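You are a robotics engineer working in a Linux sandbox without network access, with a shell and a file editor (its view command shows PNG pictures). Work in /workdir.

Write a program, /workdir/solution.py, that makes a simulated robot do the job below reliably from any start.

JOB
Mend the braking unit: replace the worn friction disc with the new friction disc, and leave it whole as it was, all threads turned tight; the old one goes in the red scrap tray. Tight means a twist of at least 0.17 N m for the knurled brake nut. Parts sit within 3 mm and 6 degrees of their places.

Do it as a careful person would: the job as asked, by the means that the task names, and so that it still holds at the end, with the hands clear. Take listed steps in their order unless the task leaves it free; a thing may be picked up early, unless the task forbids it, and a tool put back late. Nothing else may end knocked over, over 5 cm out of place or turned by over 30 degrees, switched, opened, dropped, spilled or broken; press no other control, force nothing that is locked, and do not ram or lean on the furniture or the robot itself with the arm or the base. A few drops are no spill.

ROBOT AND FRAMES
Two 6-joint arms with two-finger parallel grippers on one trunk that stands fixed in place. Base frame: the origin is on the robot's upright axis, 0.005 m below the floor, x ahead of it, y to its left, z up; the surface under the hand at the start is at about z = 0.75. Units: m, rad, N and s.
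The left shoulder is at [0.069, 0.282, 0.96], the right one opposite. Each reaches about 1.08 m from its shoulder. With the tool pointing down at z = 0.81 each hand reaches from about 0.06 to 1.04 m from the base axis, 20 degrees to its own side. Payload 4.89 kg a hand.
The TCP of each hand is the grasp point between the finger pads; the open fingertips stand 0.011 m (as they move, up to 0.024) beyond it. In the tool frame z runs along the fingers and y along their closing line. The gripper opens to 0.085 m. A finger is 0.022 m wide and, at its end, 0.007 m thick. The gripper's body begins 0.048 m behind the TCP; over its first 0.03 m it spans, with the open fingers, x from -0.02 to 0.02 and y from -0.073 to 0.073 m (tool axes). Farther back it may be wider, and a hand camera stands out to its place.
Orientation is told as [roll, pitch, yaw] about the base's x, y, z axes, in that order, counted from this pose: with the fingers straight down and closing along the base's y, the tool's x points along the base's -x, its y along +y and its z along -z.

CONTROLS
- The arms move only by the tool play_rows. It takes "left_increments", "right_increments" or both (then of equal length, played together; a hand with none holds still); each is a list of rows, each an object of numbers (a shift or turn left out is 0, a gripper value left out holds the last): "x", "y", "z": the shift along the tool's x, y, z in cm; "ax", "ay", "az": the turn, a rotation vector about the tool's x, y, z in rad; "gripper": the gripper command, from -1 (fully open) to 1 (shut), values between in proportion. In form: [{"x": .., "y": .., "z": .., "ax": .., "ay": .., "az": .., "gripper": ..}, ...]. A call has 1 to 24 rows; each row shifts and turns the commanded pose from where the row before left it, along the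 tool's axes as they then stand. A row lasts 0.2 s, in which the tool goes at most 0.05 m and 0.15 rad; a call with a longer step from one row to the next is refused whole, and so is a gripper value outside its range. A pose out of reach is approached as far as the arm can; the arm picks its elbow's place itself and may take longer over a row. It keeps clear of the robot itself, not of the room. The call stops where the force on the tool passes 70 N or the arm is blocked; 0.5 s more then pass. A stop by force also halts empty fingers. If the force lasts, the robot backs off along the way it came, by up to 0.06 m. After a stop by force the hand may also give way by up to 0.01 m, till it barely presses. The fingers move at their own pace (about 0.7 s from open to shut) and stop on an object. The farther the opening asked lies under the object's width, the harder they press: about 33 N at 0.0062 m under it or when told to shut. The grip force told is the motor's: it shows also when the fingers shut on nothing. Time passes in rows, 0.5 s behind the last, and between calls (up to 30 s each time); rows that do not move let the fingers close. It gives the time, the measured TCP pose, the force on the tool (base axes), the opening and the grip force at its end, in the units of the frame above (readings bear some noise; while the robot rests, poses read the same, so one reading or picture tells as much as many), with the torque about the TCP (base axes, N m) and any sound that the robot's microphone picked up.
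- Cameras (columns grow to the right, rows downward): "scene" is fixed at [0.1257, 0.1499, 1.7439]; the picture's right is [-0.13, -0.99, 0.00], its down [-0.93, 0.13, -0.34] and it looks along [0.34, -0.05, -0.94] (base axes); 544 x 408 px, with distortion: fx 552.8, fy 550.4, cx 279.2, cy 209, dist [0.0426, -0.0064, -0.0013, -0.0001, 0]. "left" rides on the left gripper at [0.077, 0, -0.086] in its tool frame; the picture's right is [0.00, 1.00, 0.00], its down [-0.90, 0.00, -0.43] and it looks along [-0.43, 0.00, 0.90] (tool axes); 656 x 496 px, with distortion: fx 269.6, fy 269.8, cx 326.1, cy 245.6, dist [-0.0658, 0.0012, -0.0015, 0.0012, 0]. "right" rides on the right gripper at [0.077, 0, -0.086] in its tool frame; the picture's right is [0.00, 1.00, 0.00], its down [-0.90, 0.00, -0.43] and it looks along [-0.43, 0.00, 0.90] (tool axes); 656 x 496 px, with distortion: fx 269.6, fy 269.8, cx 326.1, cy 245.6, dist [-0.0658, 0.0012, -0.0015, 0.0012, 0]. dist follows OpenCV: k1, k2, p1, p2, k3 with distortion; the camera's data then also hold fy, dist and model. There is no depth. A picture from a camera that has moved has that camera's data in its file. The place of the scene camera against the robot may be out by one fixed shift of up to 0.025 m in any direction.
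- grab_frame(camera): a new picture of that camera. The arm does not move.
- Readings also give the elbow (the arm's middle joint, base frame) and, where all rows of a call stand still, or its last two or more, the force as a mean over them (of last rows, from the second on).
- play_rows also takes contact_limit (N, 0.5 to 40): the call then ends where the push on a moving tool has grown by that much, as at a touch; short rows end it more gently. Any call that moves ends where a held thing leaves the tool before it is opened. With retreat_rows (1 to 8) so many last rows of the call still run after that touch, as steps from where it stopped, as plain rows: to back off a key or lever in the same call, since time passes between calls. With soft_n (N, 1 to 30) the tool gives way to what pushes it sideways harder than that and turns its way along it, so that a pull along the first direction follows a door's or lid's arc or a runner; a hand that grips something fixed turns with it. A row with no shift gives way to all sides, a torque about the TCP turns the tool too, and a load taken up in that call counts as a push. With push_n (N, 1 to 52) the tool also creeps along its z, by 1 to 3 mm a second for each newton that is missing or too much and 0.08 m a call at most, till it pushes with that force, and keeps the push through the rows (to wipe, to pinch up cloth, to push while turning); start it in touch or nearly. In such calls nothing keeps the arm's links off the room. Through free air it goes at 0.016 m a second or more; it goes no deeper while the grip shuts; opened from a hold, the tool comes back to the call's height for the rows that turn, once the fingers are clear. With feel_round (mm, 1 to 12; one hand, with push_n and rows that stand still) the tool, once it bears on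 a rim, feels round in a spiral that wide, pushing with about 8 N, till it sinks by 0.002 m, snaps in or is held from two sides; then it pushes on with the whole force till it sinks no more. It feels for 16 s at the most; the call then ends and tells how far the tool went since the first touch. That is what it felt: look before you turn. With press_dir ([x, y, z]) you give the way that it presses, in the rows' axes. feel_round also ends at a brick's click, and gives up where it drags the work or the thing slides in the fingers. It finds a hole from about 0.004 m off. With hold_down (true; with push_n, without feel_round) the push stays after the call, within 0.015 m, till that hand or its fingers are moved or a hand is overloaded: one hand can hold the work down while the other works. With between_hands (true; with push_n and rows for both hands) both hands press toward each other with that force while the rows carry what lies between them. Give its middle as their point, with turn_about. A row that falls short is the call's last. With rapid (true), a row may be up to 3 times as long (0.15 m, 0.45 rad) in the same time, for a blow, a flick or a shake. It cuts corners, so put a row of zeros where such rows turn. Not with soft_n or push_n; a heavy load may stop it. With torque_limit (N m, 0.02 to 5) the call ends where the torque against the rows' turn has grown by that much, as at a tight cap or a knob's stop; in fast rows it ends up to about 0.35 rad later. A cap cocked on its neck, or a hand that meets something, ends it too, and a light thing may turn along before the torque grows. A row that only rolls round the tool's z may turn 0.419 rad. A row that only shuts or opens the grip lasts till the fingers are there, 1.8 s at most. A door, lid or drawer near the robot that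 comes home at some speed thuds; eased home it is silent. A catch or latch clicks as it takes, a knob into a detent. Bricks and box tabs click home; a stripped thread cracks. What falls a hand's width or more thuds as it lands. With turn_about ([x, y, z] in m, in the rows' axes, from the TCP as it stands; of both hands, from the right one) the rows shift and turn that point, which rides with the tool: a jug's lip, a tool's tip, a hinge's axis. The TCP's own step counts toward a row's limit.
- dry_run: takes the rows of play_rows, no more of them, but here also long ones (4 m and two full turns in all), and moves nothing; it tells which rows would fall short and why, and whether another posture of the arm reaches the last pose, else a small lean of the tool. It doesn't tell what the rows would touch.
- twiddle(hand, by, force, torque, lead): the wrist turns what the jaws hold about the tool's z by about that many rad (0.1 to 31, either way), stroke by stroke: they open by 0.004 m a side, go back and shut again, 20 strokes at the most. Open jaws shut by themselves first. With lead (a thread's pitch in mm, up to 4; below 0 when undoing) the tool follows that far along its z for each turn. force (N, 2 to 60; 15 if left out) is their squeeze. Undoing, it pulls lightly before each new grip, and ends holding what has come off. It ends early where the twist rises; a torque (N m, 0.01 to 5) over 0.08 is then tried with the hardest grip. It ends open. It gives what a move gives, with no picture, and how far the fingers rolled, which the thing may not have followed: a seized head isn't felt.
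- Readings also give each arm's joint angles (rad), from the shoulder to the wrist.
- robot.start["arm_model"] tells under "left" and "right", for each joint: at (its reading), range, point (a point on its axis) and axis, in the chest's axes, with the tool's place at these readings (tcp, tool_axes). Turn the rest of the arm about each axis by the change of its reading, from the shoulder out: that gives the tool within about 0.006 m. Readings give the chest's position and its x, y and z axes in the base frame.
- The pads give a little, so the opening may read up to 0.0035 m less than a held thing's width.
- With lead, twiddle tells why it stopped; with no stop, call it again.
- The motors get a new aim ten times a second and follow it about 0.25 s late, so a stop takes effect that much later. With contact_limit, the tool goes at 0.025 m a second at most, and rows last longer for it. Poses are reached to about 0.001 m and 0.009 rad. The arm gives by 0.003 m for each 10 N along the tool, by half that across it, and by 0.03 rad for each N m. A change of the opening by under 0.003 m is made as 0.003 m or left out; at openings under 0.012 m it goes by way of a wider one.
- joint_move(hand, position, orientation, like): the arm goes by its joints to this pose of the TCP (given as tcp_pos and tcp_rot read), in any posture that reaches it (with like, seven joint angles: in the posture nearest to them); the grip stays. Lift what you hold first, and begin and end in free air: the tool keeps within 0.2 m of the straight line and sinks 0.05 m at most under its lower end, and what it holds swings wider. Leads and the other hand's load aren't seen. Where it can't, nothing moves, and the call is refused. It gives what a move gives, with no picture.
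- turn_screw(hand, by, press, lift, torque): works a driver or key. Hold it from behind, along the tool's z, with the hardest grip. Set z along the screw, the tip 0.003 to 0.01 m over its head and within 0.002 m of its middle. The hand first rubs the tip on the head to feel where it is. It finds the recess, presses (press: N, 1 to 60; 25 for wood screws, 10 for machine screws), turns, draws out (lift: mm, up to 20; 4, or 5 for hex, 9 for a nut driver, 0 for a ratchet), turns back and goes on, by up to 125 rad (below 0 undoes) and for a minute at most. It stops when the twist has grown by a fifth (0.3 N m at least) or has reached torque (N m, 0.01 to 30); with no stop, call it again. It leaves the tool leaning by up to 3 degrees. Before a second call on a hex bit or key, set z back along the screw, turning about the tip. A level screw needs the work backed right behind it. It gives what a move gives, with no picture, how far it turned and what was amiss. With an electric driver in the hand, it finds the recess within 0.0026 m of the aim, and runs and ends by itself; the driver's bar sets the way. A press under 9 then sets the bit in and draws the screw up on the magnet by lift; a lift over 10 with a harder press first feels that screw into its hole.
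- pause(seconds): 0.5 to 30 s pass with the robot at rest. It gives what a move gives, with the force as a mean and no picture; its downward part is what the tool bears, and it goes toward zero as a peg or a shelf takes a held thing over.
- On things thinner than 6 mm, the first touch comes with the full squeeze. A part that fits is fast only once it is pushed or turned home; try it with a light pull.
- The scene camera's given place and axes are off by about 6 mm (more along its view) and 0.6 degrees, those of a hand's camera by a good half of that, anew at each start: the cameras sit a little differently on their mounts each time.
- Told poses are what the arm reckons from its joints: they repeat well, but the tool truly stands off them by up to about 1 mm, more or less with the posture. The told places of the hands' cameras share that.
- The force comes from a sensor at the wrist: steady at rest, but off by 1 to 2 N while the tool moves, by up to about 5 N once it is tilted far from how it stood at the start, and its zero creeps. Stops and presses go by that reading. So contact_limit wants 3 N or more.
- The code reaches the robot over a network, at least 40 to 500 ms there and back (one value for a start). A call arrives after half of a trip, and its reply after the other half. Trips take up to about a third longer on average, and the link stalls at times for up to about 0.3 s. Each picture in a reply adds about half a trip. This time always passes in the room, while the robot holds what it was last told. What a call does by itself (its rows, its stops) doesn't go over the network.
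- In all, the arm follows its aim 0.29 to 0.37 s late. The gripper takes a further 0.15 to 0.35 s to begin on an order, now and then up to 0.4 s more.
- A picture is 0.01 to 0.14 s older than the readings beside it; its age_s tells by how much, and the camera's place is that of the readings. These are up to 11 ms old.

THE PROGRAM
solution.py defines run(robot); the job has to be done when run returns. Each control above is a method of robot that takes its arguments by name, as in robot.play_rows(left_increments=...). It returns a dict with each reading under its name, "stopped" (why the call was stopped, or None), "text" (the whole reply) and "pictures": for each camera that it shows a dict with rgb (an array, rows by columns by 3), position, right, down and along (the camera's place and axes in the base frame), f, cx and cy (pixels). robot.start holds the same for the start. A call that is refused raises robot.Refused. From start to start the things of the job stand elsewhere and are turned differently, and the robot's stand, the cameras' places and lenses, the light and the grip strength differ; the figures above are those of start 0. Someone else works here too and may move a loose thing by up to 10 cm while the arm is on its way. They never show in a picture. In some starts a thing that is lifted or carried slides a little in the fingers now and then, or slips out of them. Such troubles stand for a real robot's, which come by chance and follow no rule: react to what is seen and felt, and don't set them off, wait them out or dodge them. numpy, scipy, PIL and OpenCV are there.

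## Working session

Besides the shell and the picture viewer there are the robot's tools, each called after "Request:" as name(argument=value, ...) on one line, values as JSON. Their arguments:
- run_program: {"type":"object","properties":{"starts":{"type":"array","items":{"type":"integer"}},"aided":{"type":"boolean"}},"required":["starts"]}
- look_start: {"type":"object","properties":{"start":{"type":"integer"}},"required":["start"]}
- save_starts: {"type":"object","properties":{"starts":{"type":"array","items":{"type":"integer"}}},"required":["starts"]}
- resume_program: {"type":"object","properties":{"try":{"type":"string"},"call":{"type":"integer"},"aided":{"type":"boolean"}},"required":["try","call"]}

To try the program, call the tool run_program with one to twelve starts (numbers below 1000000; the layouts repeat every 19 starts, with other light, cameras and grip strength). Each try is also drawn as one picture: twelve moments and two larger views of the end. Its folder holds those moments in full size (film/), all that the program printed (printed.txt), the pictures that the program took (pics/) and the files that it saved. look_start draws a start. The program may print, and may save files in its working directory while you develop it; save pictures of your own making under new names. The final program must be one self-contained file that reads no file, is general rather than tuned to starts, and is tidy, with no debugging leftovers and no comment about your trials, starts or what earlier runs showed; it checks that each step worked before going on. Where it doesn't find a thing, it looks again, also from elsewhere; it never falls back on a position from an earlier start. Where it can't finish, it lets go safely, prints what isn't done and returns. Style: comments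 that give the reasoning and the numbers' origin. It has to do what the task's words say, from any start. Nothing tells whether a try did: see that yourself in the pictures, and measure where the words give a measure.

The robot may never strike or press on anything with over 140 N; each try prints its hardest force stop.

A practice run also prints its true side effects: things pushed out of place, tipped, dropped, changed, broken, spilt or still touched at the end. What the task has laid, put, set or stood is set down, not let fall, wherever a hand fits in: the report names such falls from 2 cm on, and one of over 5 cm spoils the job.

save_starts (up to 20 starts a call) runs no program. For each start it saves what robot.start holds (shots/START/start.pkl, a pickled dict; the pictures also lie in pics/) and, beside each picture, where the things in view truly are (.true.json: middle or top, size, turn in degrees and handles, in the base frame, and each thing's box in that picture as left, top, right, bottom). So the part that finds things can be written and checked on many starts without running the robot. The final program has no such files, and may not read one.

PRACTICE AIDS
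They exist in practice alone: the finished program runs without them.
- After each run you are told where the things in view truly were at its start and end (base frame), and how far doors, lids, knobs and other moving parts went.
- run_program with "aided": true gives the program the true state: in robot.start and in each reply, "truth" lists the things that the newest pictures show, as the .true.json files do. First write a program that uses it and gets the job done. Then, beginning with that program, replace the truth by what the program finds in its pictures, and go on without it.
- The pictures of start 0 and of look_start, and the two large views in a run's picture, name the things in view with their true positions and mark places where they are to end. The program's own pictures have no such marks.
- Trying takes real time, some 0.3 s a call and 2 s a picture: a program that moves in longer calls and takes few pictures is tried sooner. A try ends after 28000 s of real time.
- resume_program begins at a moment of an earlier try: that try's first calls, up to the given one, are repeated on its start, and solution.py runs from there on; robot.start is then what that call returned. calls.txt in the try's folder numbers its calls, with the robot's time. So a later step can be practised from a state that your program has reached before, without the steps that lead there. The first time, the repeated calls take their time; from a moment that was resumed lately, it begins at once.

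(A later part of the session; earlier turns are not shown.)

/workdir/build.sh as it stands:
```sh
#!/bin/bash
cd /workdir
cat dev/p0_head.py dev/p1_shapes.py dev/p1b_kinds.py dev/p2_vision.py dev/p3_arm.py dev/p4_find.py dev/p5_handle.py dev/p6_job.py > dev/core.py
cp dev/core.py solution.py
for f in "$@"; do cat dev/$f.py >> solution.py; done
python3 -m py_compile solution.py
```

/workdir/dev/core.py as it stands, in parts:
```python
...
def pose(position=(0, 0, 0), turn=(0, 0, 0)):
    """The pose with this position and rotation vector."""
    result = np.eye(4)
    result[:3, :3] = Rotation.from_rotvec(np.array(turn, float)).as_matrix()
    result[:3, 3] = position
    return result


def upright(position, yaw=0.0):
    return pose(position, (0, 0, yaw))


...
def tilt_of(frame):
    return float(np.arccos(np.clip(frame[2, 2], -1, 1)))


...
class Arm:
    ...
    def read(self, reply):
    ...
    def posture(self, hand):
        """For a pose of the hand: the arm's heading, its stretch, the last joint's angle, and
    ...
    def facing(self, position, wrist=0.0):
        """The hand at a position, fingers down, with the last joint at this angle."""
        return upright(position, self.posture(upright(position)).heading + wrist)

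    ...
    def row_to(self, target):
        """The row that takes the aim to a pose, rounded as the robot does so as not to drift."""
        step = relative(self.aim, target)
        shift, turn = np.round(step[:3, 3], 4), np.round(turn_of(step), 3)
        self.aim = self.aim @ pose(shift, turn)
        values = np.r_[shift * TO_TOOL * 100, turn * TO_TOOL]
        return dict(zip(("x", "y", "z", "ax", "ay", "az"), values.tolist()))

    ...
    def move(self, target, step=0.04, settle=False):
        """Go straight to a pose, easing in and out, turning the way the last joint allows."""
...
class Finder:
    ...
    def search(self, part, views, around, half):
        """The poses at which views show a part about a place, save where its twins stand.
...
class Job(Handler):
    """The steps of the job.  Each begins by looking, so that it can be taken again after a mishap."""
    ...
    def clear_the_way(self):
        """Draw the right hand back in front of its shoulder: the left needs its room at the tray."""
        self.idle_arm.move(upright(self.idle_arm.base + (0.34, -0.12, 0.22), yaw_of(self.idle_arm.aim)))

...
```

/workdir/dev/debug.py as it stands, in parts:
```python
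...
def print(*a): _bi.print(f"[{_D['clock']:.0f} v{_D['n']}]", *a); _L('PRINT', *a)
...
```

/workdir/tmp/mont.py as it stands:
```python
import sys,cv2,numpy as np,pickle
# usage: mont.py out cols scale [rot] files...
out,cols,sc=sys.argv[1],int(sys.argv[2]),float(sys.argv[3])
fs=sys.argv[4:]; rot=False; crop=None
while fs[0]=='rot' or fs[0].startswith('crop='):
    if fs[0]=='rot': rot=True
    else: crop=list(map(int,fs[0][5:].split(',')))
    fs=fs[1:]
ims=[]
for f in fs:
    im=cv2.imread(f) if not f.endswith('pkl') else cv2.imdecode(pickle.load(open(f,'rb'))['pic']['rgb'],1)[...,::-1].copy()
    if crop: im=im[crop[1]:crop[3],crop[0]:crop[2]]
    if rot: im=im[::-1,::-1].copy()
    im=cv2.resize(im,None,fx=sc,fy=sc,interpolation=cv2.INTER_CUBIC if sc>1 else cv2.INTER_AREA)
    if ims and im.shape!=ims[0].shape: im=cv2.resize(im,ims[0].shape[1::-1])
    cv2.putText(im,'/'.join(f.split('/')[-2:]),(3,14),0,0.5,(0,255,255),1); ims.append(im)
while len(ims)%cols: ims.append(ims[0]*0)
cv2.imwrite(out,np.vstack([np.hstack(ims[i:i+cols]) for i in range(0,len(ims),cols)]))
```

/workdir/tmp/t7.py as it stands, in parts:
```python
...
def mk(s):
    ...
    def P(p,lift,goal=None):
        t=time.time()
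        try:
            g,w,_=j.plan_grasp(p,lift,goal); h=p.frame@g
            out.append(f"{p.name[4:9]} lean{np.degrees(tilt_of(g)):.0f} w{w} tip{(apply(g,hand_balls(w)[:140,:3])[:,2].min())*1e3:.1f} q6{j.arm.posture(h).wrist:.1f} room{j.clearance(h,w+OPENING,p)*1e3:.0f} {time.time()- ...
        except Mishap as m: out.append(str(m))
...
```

```bash
cd /workdir && cut -c1-1500 runs/021_start58/printed.txt | head -20; echo; grep -h "out of reach" runs/0{17,18,19,20}_*/log.txt | sed -e "s/.*'left_increments': //" | cut -c1-400 | head -60; cat tmp/t7.py
```

```text
{'stopped': None, 'text': "left hand would fall short: row 9, 10 (row 9: the arm would meet the robot's body; short by 0.018 m and 0.105 rad; no clear posture reaches the last pose from here; it does with the tool turned by [-0.244, -0.087, 0.0] rad about the base axes)", 'left hand would fall short': "row 9, 10 (row 9: the arm would meet the robot's body; short by 0.018 m and 0.105 rad; no clear posture reaches the last pose from here; it does with the tool turned by [-0.244, -0.087, 0.0] rad about the base axes)", 'truth': [{'name': 'braking unit', 'centre': [0.401, 0.357, 0.798], 'size': [0.15, 0.13, 0.09], 'yaw': -40.0, 'tilt': 0, 'foot_top_z': [0.753, 0.843]}, {'name': 'new friction disc', 'centre': [0.441, 0.567, 0.771], 'size': [0.058, 0.058, 0.02], 'yaw': 0.0, 'tilt': 0, 'foot_top_z': [0.761, 0.781]}, {'name': 'red brake cover', 'centre': [0.401, 0.357, 0.842], 'size': [0.105, 0.105, 0.092], 'yaw': -40.0, 'tilt': 0, 'foot_top_z': [0.796, 0.888]}, {'name': 'red scrap tray', 'top': [0.565, -0.04, 0.757], 'size': [0.128, 0.108], 'yaw': -60.0}, {'name': 'brake leaflet', 'centre': [0.7, 0.357, 0.886], 'size': [0.42, 0.193, 0.265], 'yaw': -84.0, 'tilt': 0, 'foot_top_z': [0.753, 1.018]}, {'name': 'red scrap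 tray', 'centre': [0.565, -0.04, 0.765], 'size': [0.14, 0.12, 0.025], 'yaw': -60.0, 'tilt': 0, 'foot_top_z': [0.753, 0.778]}]}
{'stopped': None, 'text': 'every row is in reach', 'every row is in reach': '', 'truth': [{'name': 'braking unit', 'centre': [0.401, 0.357, 0.798], 'size': [0.15, 0.13, 0.09], 'yaw': -40.0, 'tilt': 0, 'foot_top_z': [0.753, 0.843]}, {'name': 'new friction disc', 'centre': [0.441, 0.567, 0.771], 'size': [0.058, 0.058, 0.02], 'yaw': 0.0, 'tilt': 0, 'foot_top_z': [0.761, 0.781]}, {'name': 'red brake cover', 'centre': [0.401, 0.357, 0.842], 'size': [0.105, 0.105, 0.092], 'yaw': -40.0, 'tilt': 0, 'foot_top_z': [0.796, 0.888]}, {'name': 'red scrap tray', 'top': [0.565, -0.04, 0.757], 'size': [0.128, 0.108], 'yaw': -60.0}, {'name': 'brake leaflet', 'centre': [0.7, 0.357, 0.886], 'size': [0.42, 0.193, 0.265], 'yaw': -84.0, 'tilt': 0, 'foot_top_z': [0.753, 1.018]}, {'name': 'red scrap tray', 'centre': [0.565, -0.04, 0.765], 'size': [0.14, 0.12, 0.025], 'yaw': -60.0, 'tilt': 0, 'foot_top_z': [0.753, 0.778]}]}
{'stopped': None, 'text': "left hand would fall short: row 12, 13, 14, 15, 16, 17, 18, 19, 20 (row 12: the arm would meet the robot's body; short by 0.019 m and 0.017 rad; no clear posture reaches the last pose from here; it does with the tool turned by [0.157, 0.052, 0.209] rad about the base axes)", 'left hand would fall short': "row 12, 13, 14, 15, 16, 17, 18, 19, 20 (row 12: the arm would meet the robot's body; short by 0.019 m and 0.017 rad; no clear posture reaches the last pose from here; it does with the tool turned by [0.157, 0.052, 0.209] rad about the base axes)", 'truth': [{'name': 'braking unit', 'centre': [0.401, 0.357, 0.798], 'size': [0.15, 0.13, 0.09], 'yaw': -40.0, 'tilt': 0, 'foot_top_z': [0.753, 0.843]}, {'name': 'new friction disc',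 'centre': [0.441, 0.567, 0.771], 'size': [0.058, 0.058, 0.02], 'yaw': 0.0, 'tilt': 0, 'foot_top_z': [0.761, 0.781]}, {'name': 'red brake cover', 'centre': [0.401, 0.357, 0.842], 'size': [0.105, 0.105, 0.092], 'yaw': -40.0, 'tilt': 0, 'foot_top_z': [0.796, 0.888]}, {'name': 'red scrap tray', 'top': [0.565, -0.04, 0.757], 'size': [0.128, 0.108], 'yaw': -60.0}, {'name': 'brake leaflet', 'centre': [0.7, 0.357, 0.886], 'size': [0.42, 0.193, 0.265], 'yaw': -84.0, 'tilt': 0, 'foot_top_z': [0.753, 1.018]}, {'name': 'red scrap tray', 'centre': [0.565, -0.04, 0.765], 'size': [0.14, 0.12, 0.025], 'yaw': -60.0, 'tilt': 0, 'foot_top_z': [0.753, 0.778]}]}

17, 'contact_limit': 4} [0.3072, -0.3941, 0.7989] [0.005, -0.002, -1.121] F [-0.7, -0.2, -0.7] Tz 0.02 gap 0.0273 33.9 q6 -0.002 ['left hand out of reach, approached as far as the arm can: row 3 (row 3: the arm would meet the other arm; short by 0.006 m and 0.0 rad)']
17, 'contact_limit': 4} [0.3066, -0.394, 0.7982] [-0.002, -0.001, -1.119] F [-1.1, 0.7, -0.8] Tz 0.02 gap 0.0273 34.1 q6 0.0 ['left hand out of reach, approached as far as the arm can: row 3 (row 3: the arm would meet the other arm; short by 0.006 m and 0.0 rad)']
17, 'contact_limit': 4} [0.3073, -0.3936, 0.7986] [0.002, 0.002, -1.12] F [-0.3, 0.3, -0.2] Tz 0.02 gap 0.0273 33.9 q6 -0.003 ['left hand out of reach, approached as far as the arm can: row 3 (row 3: the arm would meet the other arm; short by 0.005 m and 0.0 rad)']
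17, 'contact_limit': 4} [0.3073, -0.3948, 0.7982] [-0.002, -0.003, -1.119] F [-0.3, 0.3, -0.2] Tz 0.01 gap 0.0276 34.1 q6 -0.002 ['left hand out of reach, approached as far as the arm can: row 3 (row 3: the arm would meet the other arm; short by 0.005 m and 0.0 rad)']
17, 'contact_limit': 4} [0.3068, -0.3939, 0.797] [-0.002, 0.005, -1.117] F [-1.1, 0.0, -0.5] Tz 0.02 gap 0.0273 34.1 q6 0.002 ['left hand out of reach, approached as far as the arm can: row 3 (row 3: the arm would meet the other arm; short by 0.005 m and 0.0 rad)']
7} [0.1916, -0.196, 1.0686] [0.0, 0.003, -0.822] F [0.1, -0.2, 0.4] Tz 0.0 gap 0.07 0.1 q6 0.323 ['left hand out of reach, approached as far as the arm can: row 1 (row 1: the arm would meet the other arm; short by 0.023 m and 0.07 rad)']
6} [0.1938, -0.2, 1.0707] [0.0, 0.004, -0.837] F [-0.3, -0.5, -0.2] Tz 0.01 gap 0.07 0.0 q6 0.307 ['left hand out of reach, approached as far as the arm can: row 1 (row 1: the arm would meet the other arm; short by 0.01 m and 0.035 rad)']
11} [0.1938, -0.1998, 1.0708] [0.0, 0.002, -0.837] F [-0.6, -0.5, 0.0] Tz 0.01 gap 0.07 0.1 q6 0.307 ['left hand out of reach, approached as far as the arm can: row 1 (row 1: the arm would meet the other arm; short by 0.007 m and 0.035 rad)']
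12} [0.1938, -0.1998, 1.0708] [0.0, 0.002, -0.837] F [-0.4, -0.5, -0.2] Tz 0.01 gap 0.07 0.1 q6 0.307 ['left hand out of reach, approached as far as the arm can: row 1 (row 1: the arm would meet the other arm; short by 0.004 m and 0.035 rad)']
7} [0.1911, -0.1936, 1.0739] [-0.002, 0.001, -0.815] F [0.2, -0.1, -0.1] Tz 0.0 gap 0.07 0.1 q6 0.328 ['left hand out of reach, approached as far as the arm can: row 1 (row 1: the arm would meet the other arm; short by 0.025 m and 0.087 rad)']
4} [0.1961, -0.2032, 1.0736] [-0.004, 0.0, -0.845] F [0.0, -0.2, -0.2] Tz 0.02 gap 0.07 0.0 q6 0.297 ['left hand out of reach, approached as far as the arm can: row 1 (row 1: the arm would meet the other arm; short by 0.004 m and 0.017 rad)']
9} [0.1961, -0.2031, 1.0737] [-0.004, 0.0, -0.845] F [0.3, -0.5, -0.2] Tz 0.01 gap 0.07 0.0 q6 0.297 ['left hand out of reach, approached as far as the arm can: row 1 (row 1: the arm would meet the other arm; short by 0.007 m and 0.035 rad)']
10} [0.1961, -0.2031, 1.0737] [-0.004, 0.0, -0.845] F [0.0, -0.4, -0.2] Tz 0.01 gap 0.07 0.1 q6 0.297 ['left hand out of reach, approached as far as the arm can: row 1 (row 1: the arm would meet the other arm; short by 0.004 m and 0.035 rad)']
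11} [0.1961, -0.2031, 1.0737] [-0.004, 0.0, -0.845] F [-0.1, -0.3, 0.0] Tz 0.01 gap 0.07 0.0 q6 0.297 ['left hand out of reach, approached as far as the arm can: row 1 (row 1: the arm would meet the other arm; short by 0.007 m and 0.035 rad)']
7} [0.1961, -0.2031, 1.0737] [-0.004, 0.0, -0.845] F [0.0, -0.2, -0.3] Tz 0.02 gap 0.07 0.0 q6 0.297 ['left hand out of reach, approached as far as the arm can: row 1 (row 1: the arm would meet the other arm; short by 0.014 m and 0.0 rad)']
6} [0.1961, -0.2031, 1.0737] [-0.004, 0.0, -0.845] F [0.1, -0.3, -0.3] Tz 0.01 gap 0.07 0.0 q6 0.297 ['left hand out of reach, approached as far as the arm can: row 1 (row 1: the arm would meet the other arm; short by 0.015 m and 0.017 rad)']
7} [0.1961, -0.2031, 1.0737] [-0.004, 0.0, -0.845] F [0.1, -0.2, -0.4] Tz 0.02 gap 0.07 0.0 q6 0.297 ['left hand out of reach, approached as far as the arm can: row 1 (row 1: the arm would meet the other arm; short by 0.014 m and 0.0 rad)']
17} [0.1961, -0.2031, 1.0737] [-0.004, 0.0, -0.845] F [-0.1, -0.5, 0.0] Tz 0.01 gap 0.07 0.0 q6 0.297 ['left hand out of reach, approached as far as the arm can: row 1 (row 1: the arm would meet the other arm; short by 0.005 m and 0.035 rad)']
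7} [0.2002, -0.1999, 1.0614] [-0.004, 0.0, -0.845] F [0.1, -0.6, -0.1] Tz 0.01 gap 0.07 0.0 q6 0.29 ['left hand out of reach, approached as far as the arm can: row 2 (row 2: the arm would meet the other arm; short by 0.04 m and 0.0 rad)']
7} [0.1927, -0.1965, 1.0698] [0.002, 0.002, -0.82] F [-0.1, -0.8, -0.9] Tz 0.01 gap 0.07 0.0 q6 0.325 ['left hand out of reach, approached as far as the arm can: row 1 (row 1: the arm would meet the other arm; short by 0.023 m and 0.07 rad)']
6} [0.197, -0.2034, 1.0704] [0.002, 0.0, -0.846] F [0.0, -0.1, -0.5] Tz 0.01 gap 0.07 0.1 q6 0.297 ['left hand out of reach, approached as far as the arm can: row 1 (row 1: the arm would meet the other arm; short by 0.006 m and 0.017 rad)']
11} [0.1968, -0.203, 1.0704] [0.0, 0.0, -0.846] F [0.0, 0.0, -0.4] Tz 0.0 gap 0.07 0.0 q6 0.297 ['left hand out of reach, approached as far as the arm can: row 1 (row 1: the arm would meet the other arm; short by 0.007 m and 0.035 rad)']
12} [0.1968, -0.203, 1.0704] [0.0, 0.0, -0.846] F [0.1, -0.2, -0.6] Tz 0.01 gap 0.07 0.0 q6 0.297 ['left hand out of reach, approached as far as the arm can: row 1 (row 1: the arm would meet the other arm; short by 0.004 m and 0.035 rad)']
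8} [0.1898, -0.1909, 1.071] [-0.002, 0.005, -0.81] F [0.6, -0.2, -0.2] Tz 0.02 gap 0.07 0.0 q6 0.333 ['left hand out of reach, approached as far as the arm can: row 2 (row 2: the arm would meet the other arm; short by 0.031 m and 0.105 rad)']
6} [0.1956, -0.2012, 1.0703] [-0.002, 0.005, -0.846] F [0.2, 0.0, -0.4] Tz 0.01 gap 0.07 0.0 q6 0.297 ['left hand out of reach, approached as far as the arm can: row 2 (row 2: the arm would meet the other arm; short by 0.044 m and 0.122 rad)']
11} [0.1956, -0.2012, 1.0703] [-0.002, 0.003, -0.846] F [0.1, -0.3, -0.2] Tz 0.02 gap 0.07 0.0 q6 0.297 ['left hand out of reach, approached as far as the arm can: row 1 (row 1: the arm would meet the other arm; short by 0.007 m and 0.035 rad)']
12} [0.1962, -0.202, 1.0702] [-0.002, 0.005, -0.846] F [0.3, 0.1, -0.2] Tz 0.01 gap 0.07 0.0 q6 0.295 ['left hand out of reach, approached as far as the arm can: row 1 (row 1: the arm would meet the other arm; short by 0.004 m and 0.035 rad)']
8} [0.1905, -0.1934, 1.0711] [0.0, -0.002, -0.822] F [0.8, 0.4, 0.2] Tz 0.0 gap 0.07 0.0 q6 0.325 ['left hand out of reach, approached as far as the arm can: row 2 (row 2: the arm would meet the other arm; short by 0.03 m and 0.087 rad)']
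6} [0.1953, -0.2011, 1.0703] [0.0, 0.0, -0.84] F [-0.2, 0.2, 0.0] Tz 0.02 gap 0.07 0.0 q6 0.305 ['left hand out of reach, approached as far as the arm can: row 1 (row 1: the arm would meet the other arm; short by 0.006 m and 0.017 rad)']
11} [0.1953, -0.2009, 1.0705] [0.0, -0.001, -0.838] F [-0.3, 0.1, 0.1] Tz 0.01 gap 0.07 0.0 q6 0.305 ['left hand out of reach, approached as far as the arm can: row 1 (row 1: the arm would meet the other arm; short by 0.007 m and 0.035 rad)']
12} [0.1958, -0.2019, 1.0705] [0.0, -0.001, -0.838] F [-0.2, 0.3, 0.0] Tz 0.01 gap 0.07 0.0 q6 0.305 ['left hand out of reach, approached as far as the arm can: row 1 (row 1: the arm would meet the other arm; short by 0.004 m and 0.035 rad)']
8} [0.1904, -0.1913, 1.0714] [0.002, 0.003, -0.81] F [0.5, -0.2, 0.4] Tz 0.0 gap 0.07 0.0 q6 0.335 ['left hand out of reach, approached as far as the arm can: row 2 (row 2: the arm would meet the other arm; short by 0.031 m and 0.087 rad)']
6} [0.1963, -0.2029, 1.071] [0.0, 0.004, -0.847] F [0.0, 0.8, 0.2] Tz 0.02 gap 0.07 0.0 q6 0.297 ['left hand out of reach, approached as far as the arm can: row 2 (row 2: the arm would meet the other arm; short by 0.044 m and 0.122 rad)']
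20} [0.2314, -0.2543, 1.0702] [0.004, -0.005, -0.438] F [0.9, -0.1, 0.2] Tz 0.0 gap 0.07 0.0 q6 0.693 ['left hand out of reach, approached as far as the arm can: row 14 (row 14: the arm would meet the other arm; short by 0.014 m and 0.052 rad)']
8} [0.1895, -0.1896, 1.0724] [-0.002, 0.0, -0.806] F [-0.1, 0.6, 0.5] Tz 0.02 gap 0.07 0.1 q6 0.337 ['left hand out of reach, approached as far as the arm can: row 2 (row 2: the arm would meet the other arm; short by 0.033 m and 0.105 rad)']
7} [0.1981, -0.2043, 1.0729] [-0.004, 0.0, -0.859] F [0.6, 0.6, 0.1] Tz 0.01 gap 0.07 0.1 q6 0.281 ['left hand out of reach, approached as far as the arm can: row 2 (row 2: the arm would meet the other arm; short by 0.026 m and 0.07 rad)']
11} [0.1987, -0.2053, 1.0727] [-0.004, -0.002, -0.859] F [0.3, 0.6, 0.6] Tz 0.01 gap 0.07 0.0 q6 0.281 ['left hand out of reach, approached as far as the arm can: row 1 (row 1: the arm would meet the other arm; short by 0.007 m and 0.035 rad)']
12} [0.1987, -0.2053, 1.0727] [-0.004, -0.002, -0.859] F [0.2, 0.8, 0.4] Tz 0.0 gap 0.07 0.1 q6 0.281 ['left hand out of reach, approached as far as the arm can: row 1 (row 1: the arm would meet the other arm; short by 0.004 m and 0.035 rad)']
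12} [0.1987, -0.2053, 1.0727] [-0.004, -0.002, -0.859] F [0.3, 0.8, 0.4] Tz 0.0 gap 0.07 0.0 q6 0.281 ['left hand out of reach, approached as far as the arm can: row 1 (row 1: the arm would meet the other arm; short by 0.007 m and 0.035 rad)']
8} [0.1987, -0.2053, 1.0727] [-0.004, -0.002, -0.859] F [0.1, 0.5, 0.5] Tz 0.0 gap 0.07 0.0 q6 0.281 ['left hand out of reach, approached as far as the arm can: row 1 (row 1: the arm would meet the other arm; short by 0.014 m and 0.0 rad)']
6} [0.1987, -0.2053, 1.0727] [-0.004, -0.002, -0.859] F [0.5, 0.6, 0.3] Tz 0.0 gap 0.07 0.0 q6 0.281 ['left hand out of reach, approached as far as the arm can: row 1 (row 1: the arm would meet the other arm; short by 0.015 m and 0.017 rad)']
8} [0.1992, -0.2058, 1.0699] [-0.004, -0.002, -0.859] F [0.1, 0.0, 0.8] Tz 0.01 gap 0.07 0.0 q6 0.281 ['left hand out of reach, approached as far as the arm can: row 1 (row 1: the arm would meet the other arm; short by 0.011 m and 0.0 rad)']
17} [0.199, -0.2056, 1.0701] [-0.004, -0.002, -0.859] F [0.1, -0.2, 0.7] Tz 0.01 gap 0.07 0.2 q6 0.281 ['left hand out of reach, approached as far as the arm can: row 1 (row 1: the arm would meet the other arm; short by 0.004 m and 0.035 rad)']
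8} [0.1999, -0.2051, 1.0681] [-0.004, -0.002, -0.859] F [-0.3, 0.0, 0.5] Tz 0.01 gap 0.07 0.1 q6 0.279 ['left hand out of reach, approached as far as the arm can: row 1 (row 1: the arm would meet the other arm; short by 0.011 m and 0.0 rad)']
14} [0.2101, -0.235, 1.068] [-0.028, -0.06, -0.766] F [0.7, -0.3, -0.5] Tz 0.0 gap 0.0268 0.0 q6 0.375 ['left hand out of reach, approached as far as the arm can: row 2 (row 2: the arm would meet the other arm; short by 0.01 m and 0.035 rad)']
10} [0.254, 0.4564, 1.0724] [-0.002, -0.005, 0.832] F [0.5, 1.5, -1.2] Tz -0.03 gap 0.0704 0.0 q6 -0.103 ["left hand out of reach, approached as far as the arm can: row 2 (row 2: the arm would meet the robot's body; short by 0.015 m and 0.052 rad)"]
10} [0.2539, 0.4577, 1.0737] [-0.004, -0.001, 0.841] F [0.3, 0.8, -0.8] Tz 0.01 gap 0.072 0.0 q6 -0.103 ["left hand out of reach, approached as far as the arm can: row 2 (row 2: the arm would meet the robot's body; short by 0.016 m and 0.052 rad)"]
10} [0.2539, 0.4582, 1.074] [0.003, -0.002, 0.836] F [0.0, 0.2, -1.0] Tz 0.03 gap 0.0704 0.0 q6 -0.099 ["left hand out of reach, approached as far as the arm can: row 2 (row 2: the arm would meet the robot's body; short by 0.016 m and 0.052 rad)"]
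9} [0.2624, 0.4498, 1.0741] [-0.021, -0.014, 0.818] F [-0.4, 0.9, -0.8] Tz 0.01 gap 0.0424 0.0 q6 -0.077 ["left hand out of reach, approached as far as the arm can: row 2 (row 2: the arm would meet the robot's body; short by 0.038 m and 0.122 rad)"]
9} [0.2624, 0.4499, 1.0732] [-0.021, -0.014, 0.818] F [-0.7, 0.8, -0.5] Tz 0.03 gap 0.0424 0.1 q6 -0.077 ["left hand out of reach, approached as far as the arm can: row 1 (row 1: the arm would meet the robot's body; short by 0.013 m and 0.0 rad)"]
10} [0.2536, 0.4571, 1.0743] [0.002, -0.007, 0.834] F [-0.3, 0.8, -0.2] Tz 0.03 gap 0.0708 0.1 q6 -0.099 ["left hand out of reach, approached as far as the arm can: row 2 (row 2: the arm would meet the robot's body; short by 0.016 m and 0.052 rad)"]
10} [0.2531, 0.4578, 1.0735] [-0.005, -0.004, 0.836] F [-1.1, 0.7, -1.0] Tz 0.02 gap 0.07 0.0 q6 -0.113 ["left hand out of reach, approached as far as the arm can: row 2 (row 2: the arm would meet the robot's body; short by 0.016 m and 0.052 rad)"]
10} [0.2533, 0.4567, 1.0728] [0.0, 0.0, 0.831] F [-0.3, 0.3, -1.0] Tz 0.0 gap 0.0704 0.1 q6 -0.105 ["left hand out of reach, approached as far as the arm can: row 2 (row 2: the arm would meet the robot's body; short by 0.015 m and 0.052 rad)"]
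24} [0.2598, 0.4389, 1.0734] [0.002, 0.002, 0.648] F [-0.3, 0.8, -0.6] Tz 0.01 gap 0.0452 0.1 q6 -0.176 ["left hand out of reach, approached as far as the arm can: row 3 (row 3: the arm would meet the robot's body; short by 0.009 m and 0.087 rad)"]
10} [0.2597, 0.439, 1.0671] [0.0, 0.004, 0.648] F [0.0, 0.4, -1.3] Tz 0.02 gap 0.0452 0.0 q6 -0.176 ["left hand out of reach, approached as far as the arm can: row 1 (row 1: the arm would meet the robot's body; short by 0.008 m and 0.0 rad)"]
24, 'contact_limit': 8} [0.2604, 0.4367, 1.0639] [0.002, 0.004, 0.648] F [-0.1, 0.7, -0.6] Tz 0.01 gap 0.0452 0.1 q6 -0.162 ["left hand out of reach, approached as far as the arm can: row 1 (row 1: the arm would meet the robot's body; short by 0.004 m and 0.0 rad)"]
24, 'contact_limit': 8} [0.2613, 0.4365, 1.0639] [0.0, 0.004, 0.648] F [0.3, 0.5, -0.8] Tz 0.01 gap 0.0452 0.0 q6 -0.157 ["left hand out of reach, approached as far as the arm can: row 1 (row 1: the arm would meet the robot's body; short by 0.007 m and 0.0 rad)"]
10} [0.2553, 0.4563, 1.0737] [0.0, -0.004, 0.82] F [0.7, 0.3, -1.2] Tz -0.01 gap 0.07 0.0 q6 -0.106 ["left hand out of reach, approached as far as the arm can: row 2 (row 2: the arm would meet the robot's body; short by 0.013 m and 0.035 rad)"]
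24} [0.2616, 0.4386, 1.0739] [0.002, -0.002, 0.639] F [0.3, 0.7, -1.3] Tz -0.01 gap 0.0452 0.1 q6 -0.176 ["left hand out of reach, approached as far as the arm can: row 3 (row 3: the arm would meet the robot's body; short by 0.009 m and 0.087 rad)"]
10} [0.2615, 0.4387, 1.0678] [0.0, 0.0, 0.639] F [0.1, 0.6, -0.6] Tz 0.01 gap 0.0452 0.1 q6 -0.176 ["left hand out of reach, approached as far as the arm can: row 1 (row 1: the arm would meet the robot's body; short by 0.008 m and 0.0 rad)"]
exec(open('/workdir/tmp/off.py').read())
import json,time
def mk(s):
    class R: start=pickle.load(open(f'/workdir/shots/{s}/start.pkl','rb'))
    T={}
    for ss in (s%19+19,s%19,s):
      for f in glob.glob(f'/workdir/shots/{ss}/pics/*.true.json'):
        for t in json.load(open(f))['things']:
            if 'centre' in t: T[t['name']]=t
    j=Job(R); u=T['braking unit']; j.table=u['foot_top_z'][0]; j.unit=upright((*u['centre'][:2],j.table),np.radians(u['yaw']))
    for p in j.fitted: p.frame=j.seat(p)
    return j,T
if __name__=='__main__':
  for s in range(19):
    j,T=mk(s); out=[]
    def P(p,lift,goal=None):
        t=time.time()
        try:
            g,w,_=j.plan_grasp(p,lift,goal); h=p.frame@g
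            out.append(f"{p.name[4:9]} lean{np.degrees(tilt_of(g)):.0f} w{w} tip{(apply(g,hand_balls(w)[:140,:3])[:,2].min())*1e3:.1f} q6{j.arm.posture(h).wrist:.1f} room{j.clearance(h,w+OPENING,p)*1e3:.0f} {time.time()-t:.1f}s")
        except Mishap as m: out.append(str(m))
    P(j.cover,0.072); j.cover.frame=None
    for n in j.nuts: n.frame=None
    P(j.plate,0.023); j.plate.frame=None
    if 'red scrap tray' in T:
        goal=np.array([*T['red scrap tray']['centre'][:2],j.table+0.004]); sw=yaw_of(j.arm.facing(goal))-yaw_of(j.arm.facing(j.unit[:3,3]))
        P(j.worn,0.04,upright(goal,yaw_of(j.unit)+sw))
    j.new.frame=upright((*T['new friction disc']['centre'][:2],j.table+0.008),np.radians(T['new friction disc']['yaw'])); P(j.new,0.012)
    print(s,' | '.join(out))
```

```bash
cd /workdir && cat > tmp/t32.py <<'E'
__name__='x'
exec(open('/workdir/tmp/t7.py').read())
import re
j,_=mk(0); arm=j.arm
print(arm.base, arm.side_offset, arm.wrist_link, arm.hand_length, arm.span)
seen=set()
for f in sorted(glob.glob('/workdir/runs/0*/log.txt')):
    for l in open(f):
        if 'out of reach' in l:
            m=re.search(r'\} (\[.*?\]) (\[.*?\]) F',l); p,r=eval(m.group(1)),eval(m.group(2))
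            why=re.search(r'\(row \d+: (.*?);',l).group(1)
            k=(tuple(np.round(np.array(p)/0.02).astype(int)),why)
            if k in seen: continue
            seen.add(k)
            h=pose(p,Rotation.from_euler('xyz',r).as_rotvec()); P=arm.posture(h)
            print(f.split('/')[-2],why[-22:],np.round(p,3),'tilt %.2f head %.2f stretch %.3f wrist %.2f'%(tilt_of(h),P.heading,P.stretch,P.wrist),np.round(P.housing[[0,-1]],3).tolist())
E
python3 tmp/t32.py; ls runs/020_start58 runs/020_start58/film | head -30
```

```text
[0.0601 0.42   0.9601] 0.13401249999999998 0.09998073 0.24220000000000003 0.8120591683799986
011_start1  meet the robot's body [0.267 0.436 1.063] tilt 0.00 head 0.78 stretch 0.350 wrist -0.01 [[0.196, 0.366, 1.305], [0.066, 0.496, 1.305]]
012_start5 uld meet the other arm [ 0.223 -0.219  1.062] tilt 0.01 head -1.12 stretch 0.644 wrist 0.00 [[0.179, -0.128, 1.304], [0.344, -0.047, 1.304]]
014_start36 uld meet the other arm [ 0.202 -0.204  1.06 ] tilt 0.01 head -1.13 stretch 0.626 wrist -0.01 [[0.161, -0.112, 1.302], [0.327, -0.034, 1.302]]
019_start61 uld meet the other arm [ 0.307 -0.394  0.799] tilt 0.01 head -1.12 stretch 0.744 wrist -0.00 [[0.262, -0.304, 1.041], [0.428, -0.224, 1.041]]
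019_start64 uld meet the other arm [ 0.194 -0.2    1.071] tilt 0.00 head -1.15 stretch 0.629 wrist 0.31 [[0.153, -0.11, 1.313], [0.321, -0.034, 1.313]]
019_start64 uld meet the other arm [ 0.19  -0.191  1.071] tilt 0.01 head -1.14 stretch 0.621 wrist 0.33 [[0.15, -0.1, 1.314], [0.317, -0.024, 1.314]]
019_start64 uld meet the other arm [ 0.231 -0.254  1.07 ] tilt 0.01 head -1.13 stretch 0.681 wrist 0.69 [[0.187, -0.164, 1.312], [0.354, -0.086, 1.312]]
019_start64 uld meet the other arm [ 0.19  -0.19   1.072] tilt 0.00 head -1.14 stretch 0.620 wrist 0.34 [[0.148, -0.098, 1.315], [0.316, -0.022, 1.315]]
019_start64 uld meet the other arm [ 0.21  -0.235  1.068] tilt 0.07 head -1.14 stretch 0.642 wrist 0.38 [[0.163, -0.129, 1.303], [0.33, -0.053, 1.303]]
020_start58  meet the robot's body [0.254 0.456 1.072] tilt 0.01 head 0.94 stretch 0.357 wrist -0.10 [[0.194, 0.375, 1.314], [0.045, 0.484, 1.314]]
020_start58  meet the robot's body [0.262 0.45  1.074] tilt 0.03 head 0.90 stretch 0.358 wrist -0.08 [[0.194, 0.373, 1.315], [0.05, 0.488, 1.315]]
020_start61  meet the robot's body [ 0.354 -0.034  0.793] tilt 0.92 head -0.90 stretch 0.314 wrist -2.86 [[0.141, 0.102, 0.863], [0.285, 0.216, 0.863]]
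020_start67  meet the robot's body [0.375 0.143 0.782] tilt 0.88 head -0.62 stretch 0.210 wrist -2.79 [[0.133, 0.202, 0.864], [0.241, 0.351, 0.864]]
020_start67  meet the robot's body [0.36  0.145 0.79 ] tilt 0.91 head -0.66 stretch 0.200 wrist -2.79 [[0.117, 0.206, 0.864], [0.23, 0.352, 0.864]]
020_start73  meet the robot's body [0.492 0.37  0.796] tilt 0.86 head 0.24 stretch 0.180 wrist -0.23 [[0.247, 0.327, 0.879], [0.204, 0.506, 0.879]]
020_start73  meet the robot's body [0.498 0.335 0.808] tilt 0.88 head 0.28 stretch 0.173 wrist 2.73 [[0.248, 0.334, 0.886], [0.197, 0.511, 0.886]]
020_start73  meet the robot's body [0.49  0.369 0.792] tilt 0.86 head 0.21 stretch 0.183 wrist -0.21 [[0.246, 0.323, 0.874], [0.207, 0.503, 0.874]]
020_start73  meet the robot's body [0.49  0.369 0.795] tilt 0.86 head 0.22 stretch 0.180 wrist -0.21 [[0.245, 0.323, 0.878], [0.206, 0.503, 0.878]]
020_start73  meet the robot's body [0.501 0.501 0.812] tilt 0.92 head 0.73 stretch 0.169 wrist 2.79 [[0.262, 0.421, 0.884], [0.139, 0.558, 0.884]]
020_start73  meet the robot's body [0.518 0.5   0.786] tilt 0.92 head 0.68 stretch 0.200 wrist 2.83 [[0.277, 0.423, 0.858], [0.162, 0.567, 0.858]]
020_start73  meet the robot's body [0.5   0.393 0.825] tilt 0.91 head 0.41 stretch 0.162 wrist 2.91 [[0.25, 0.357, 0.897], [0.176, 0.526, 0.897]]
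runs/020_start58:
calls.txt
film
film.png
log.txt
pics
printed.txt
solution.py
v001.pkl
v002.pkl
v003.pkl
v004.pkl
v005.pkl
v006.pkl
v007.pkl
v008.pkl
v009.pkl
v010.pkl
v011.pkl
v012.pkl
v013.pkl
v014.pkl
v015.pkl
v016.pkl
v017.pkl
v018.pkl
v019.pkl
v020.pkl
v021.pkl
v022.pkl
```

```bash
cd /workdir && ls runs/020_start73/film && python3 tmp/mont.py tmp/m.png 2 0.8 runs/020_start73/film/00_* runs/020_start73/film/08_* runs/020_start58/film/08_* runs/020_start61/film/10_*
```

```text
00_0s.png
01_49s.png
02_131s.png
03_215s.png
04_442s.png
05_719s.png
06_1034s.png
07_1315s.png
08_1814s.png
09_2239s.png
10_2903s.png
11_3148s.png
```

View /workdir/tmp/m.png

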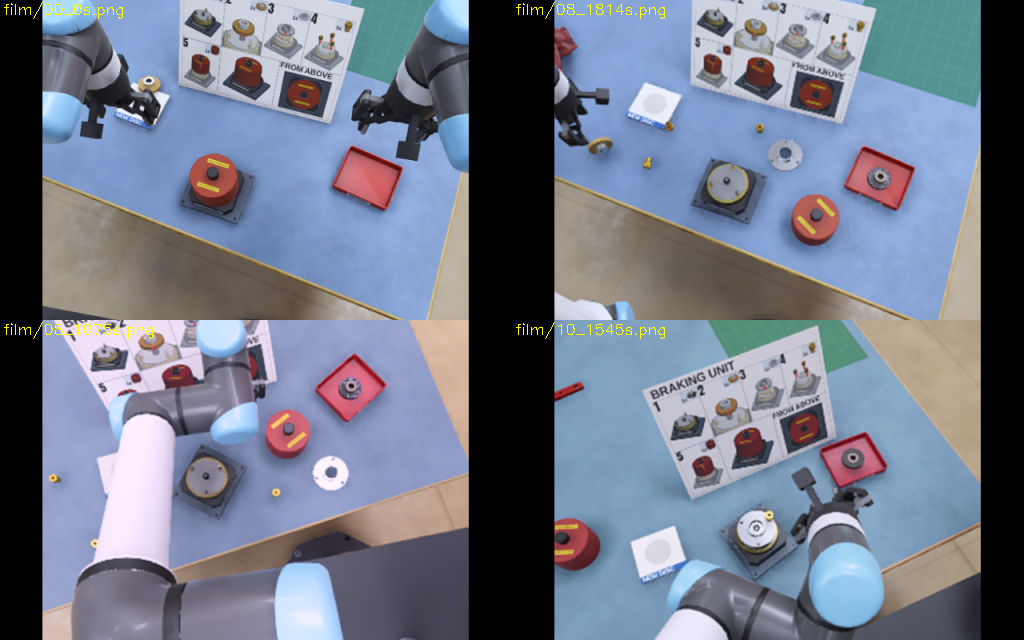

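```bash
cd /workdir && cat > dev/x2.py <<'E'

def run(robot):
    import re, pickle
    j = Job(robot); j.clear_the_way(); arm = j.arm
    arm.move(arm.facing((0.62, 0.3, 1.08)), settle=True)
    def dry(*poses):
        aim = arm.aim; rows = [arm.row_to(p) for p in poses]; arm.aim = aim
        return robot.dry_run(left_increments=rows)['text']
    out = []
    for az in np.arange(-1.4, 1.3, 0.2):
        for z, lean, wrist in [(z, l, w) for z, ls in ((0.77, (0, 0.4, 0.65, 0.8, 0.92)), (0.86, (0.65, 0.92)), (0.92, (0, 0.8)), (1.07, (0, 0.8))) for l in ls for w in (0.0, 2.8)]:
            def at(r, s=1.0):
                p = (*(arm.base[:2] + r * np.array([np.cos(az), np.sin(az)])), z)
                return arm.facing(p) @ pose(turn=(0, -lean * s, 0)) @ upright((0, 0, 0), wrist * s)
            hs = [at(0.8, 0.5)] + [at(r) for r in np.linspace(0.8 if az < -0.9 else 0.36 + 0.3 * lean, 0.15 + 0.2 * lean, 23)]
            try: t = dry(*hs)
            except robot.Refused as e: t = 'refused ' + str(e)
            out.append((az, z, lean, wrist, hs, t))
    pickle.dump(out, open('sweeps.pkl', 'wb'))
E
./build.sh x2
```

```text
(no output)
```

Request:
run_program(starts=[58], aided=true)

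```text
start 58: the program ran to its end; ended at 58 s after 310 calls; force stops 0; side effects: none; picture: runs/022_start58/film.png
truly, at the start (base frame, m): braking unit middle [0.401, 0.357, 0.798], turned -40.0 degrees; new friction disc middle [0.441, 0.567, 0.771], turned 0.0 degrees; red brake cover middle [0.401, 0.357, 0.842], turned -40.0 degrees; red scrap tray top [0.565, -0.04, 0.757], turned -60.0 degrees; spares board middle [0.467, 0.561, 0.757], turned -85.0 degrees; brake leaflet middle [0.7, 0.357, 0.886], turned -84.0 degrees; red scrap tray middle [0.565, -0.04, 0.765], turned -60.0 degrees
truly, at the end (base frame, m): braking unit middle [0.401, 0.357, 0.798], turned -40.0 degrees; new friction disc middle [0.441, 0.567, 0.771], turned 0.0 degrees; red brake cover middle [0.401, 0.357, 0.842], turned -40.0 degrees; red scrap tray top [0.565, -0.04, 0.757], turned -60.0 degrees; brake leaflet middle [0.7, 0.357, 0.886], turned -84.0 degrees; spares board middle [0.467, 0.561, 0.757], turned -85.0 degrees
```

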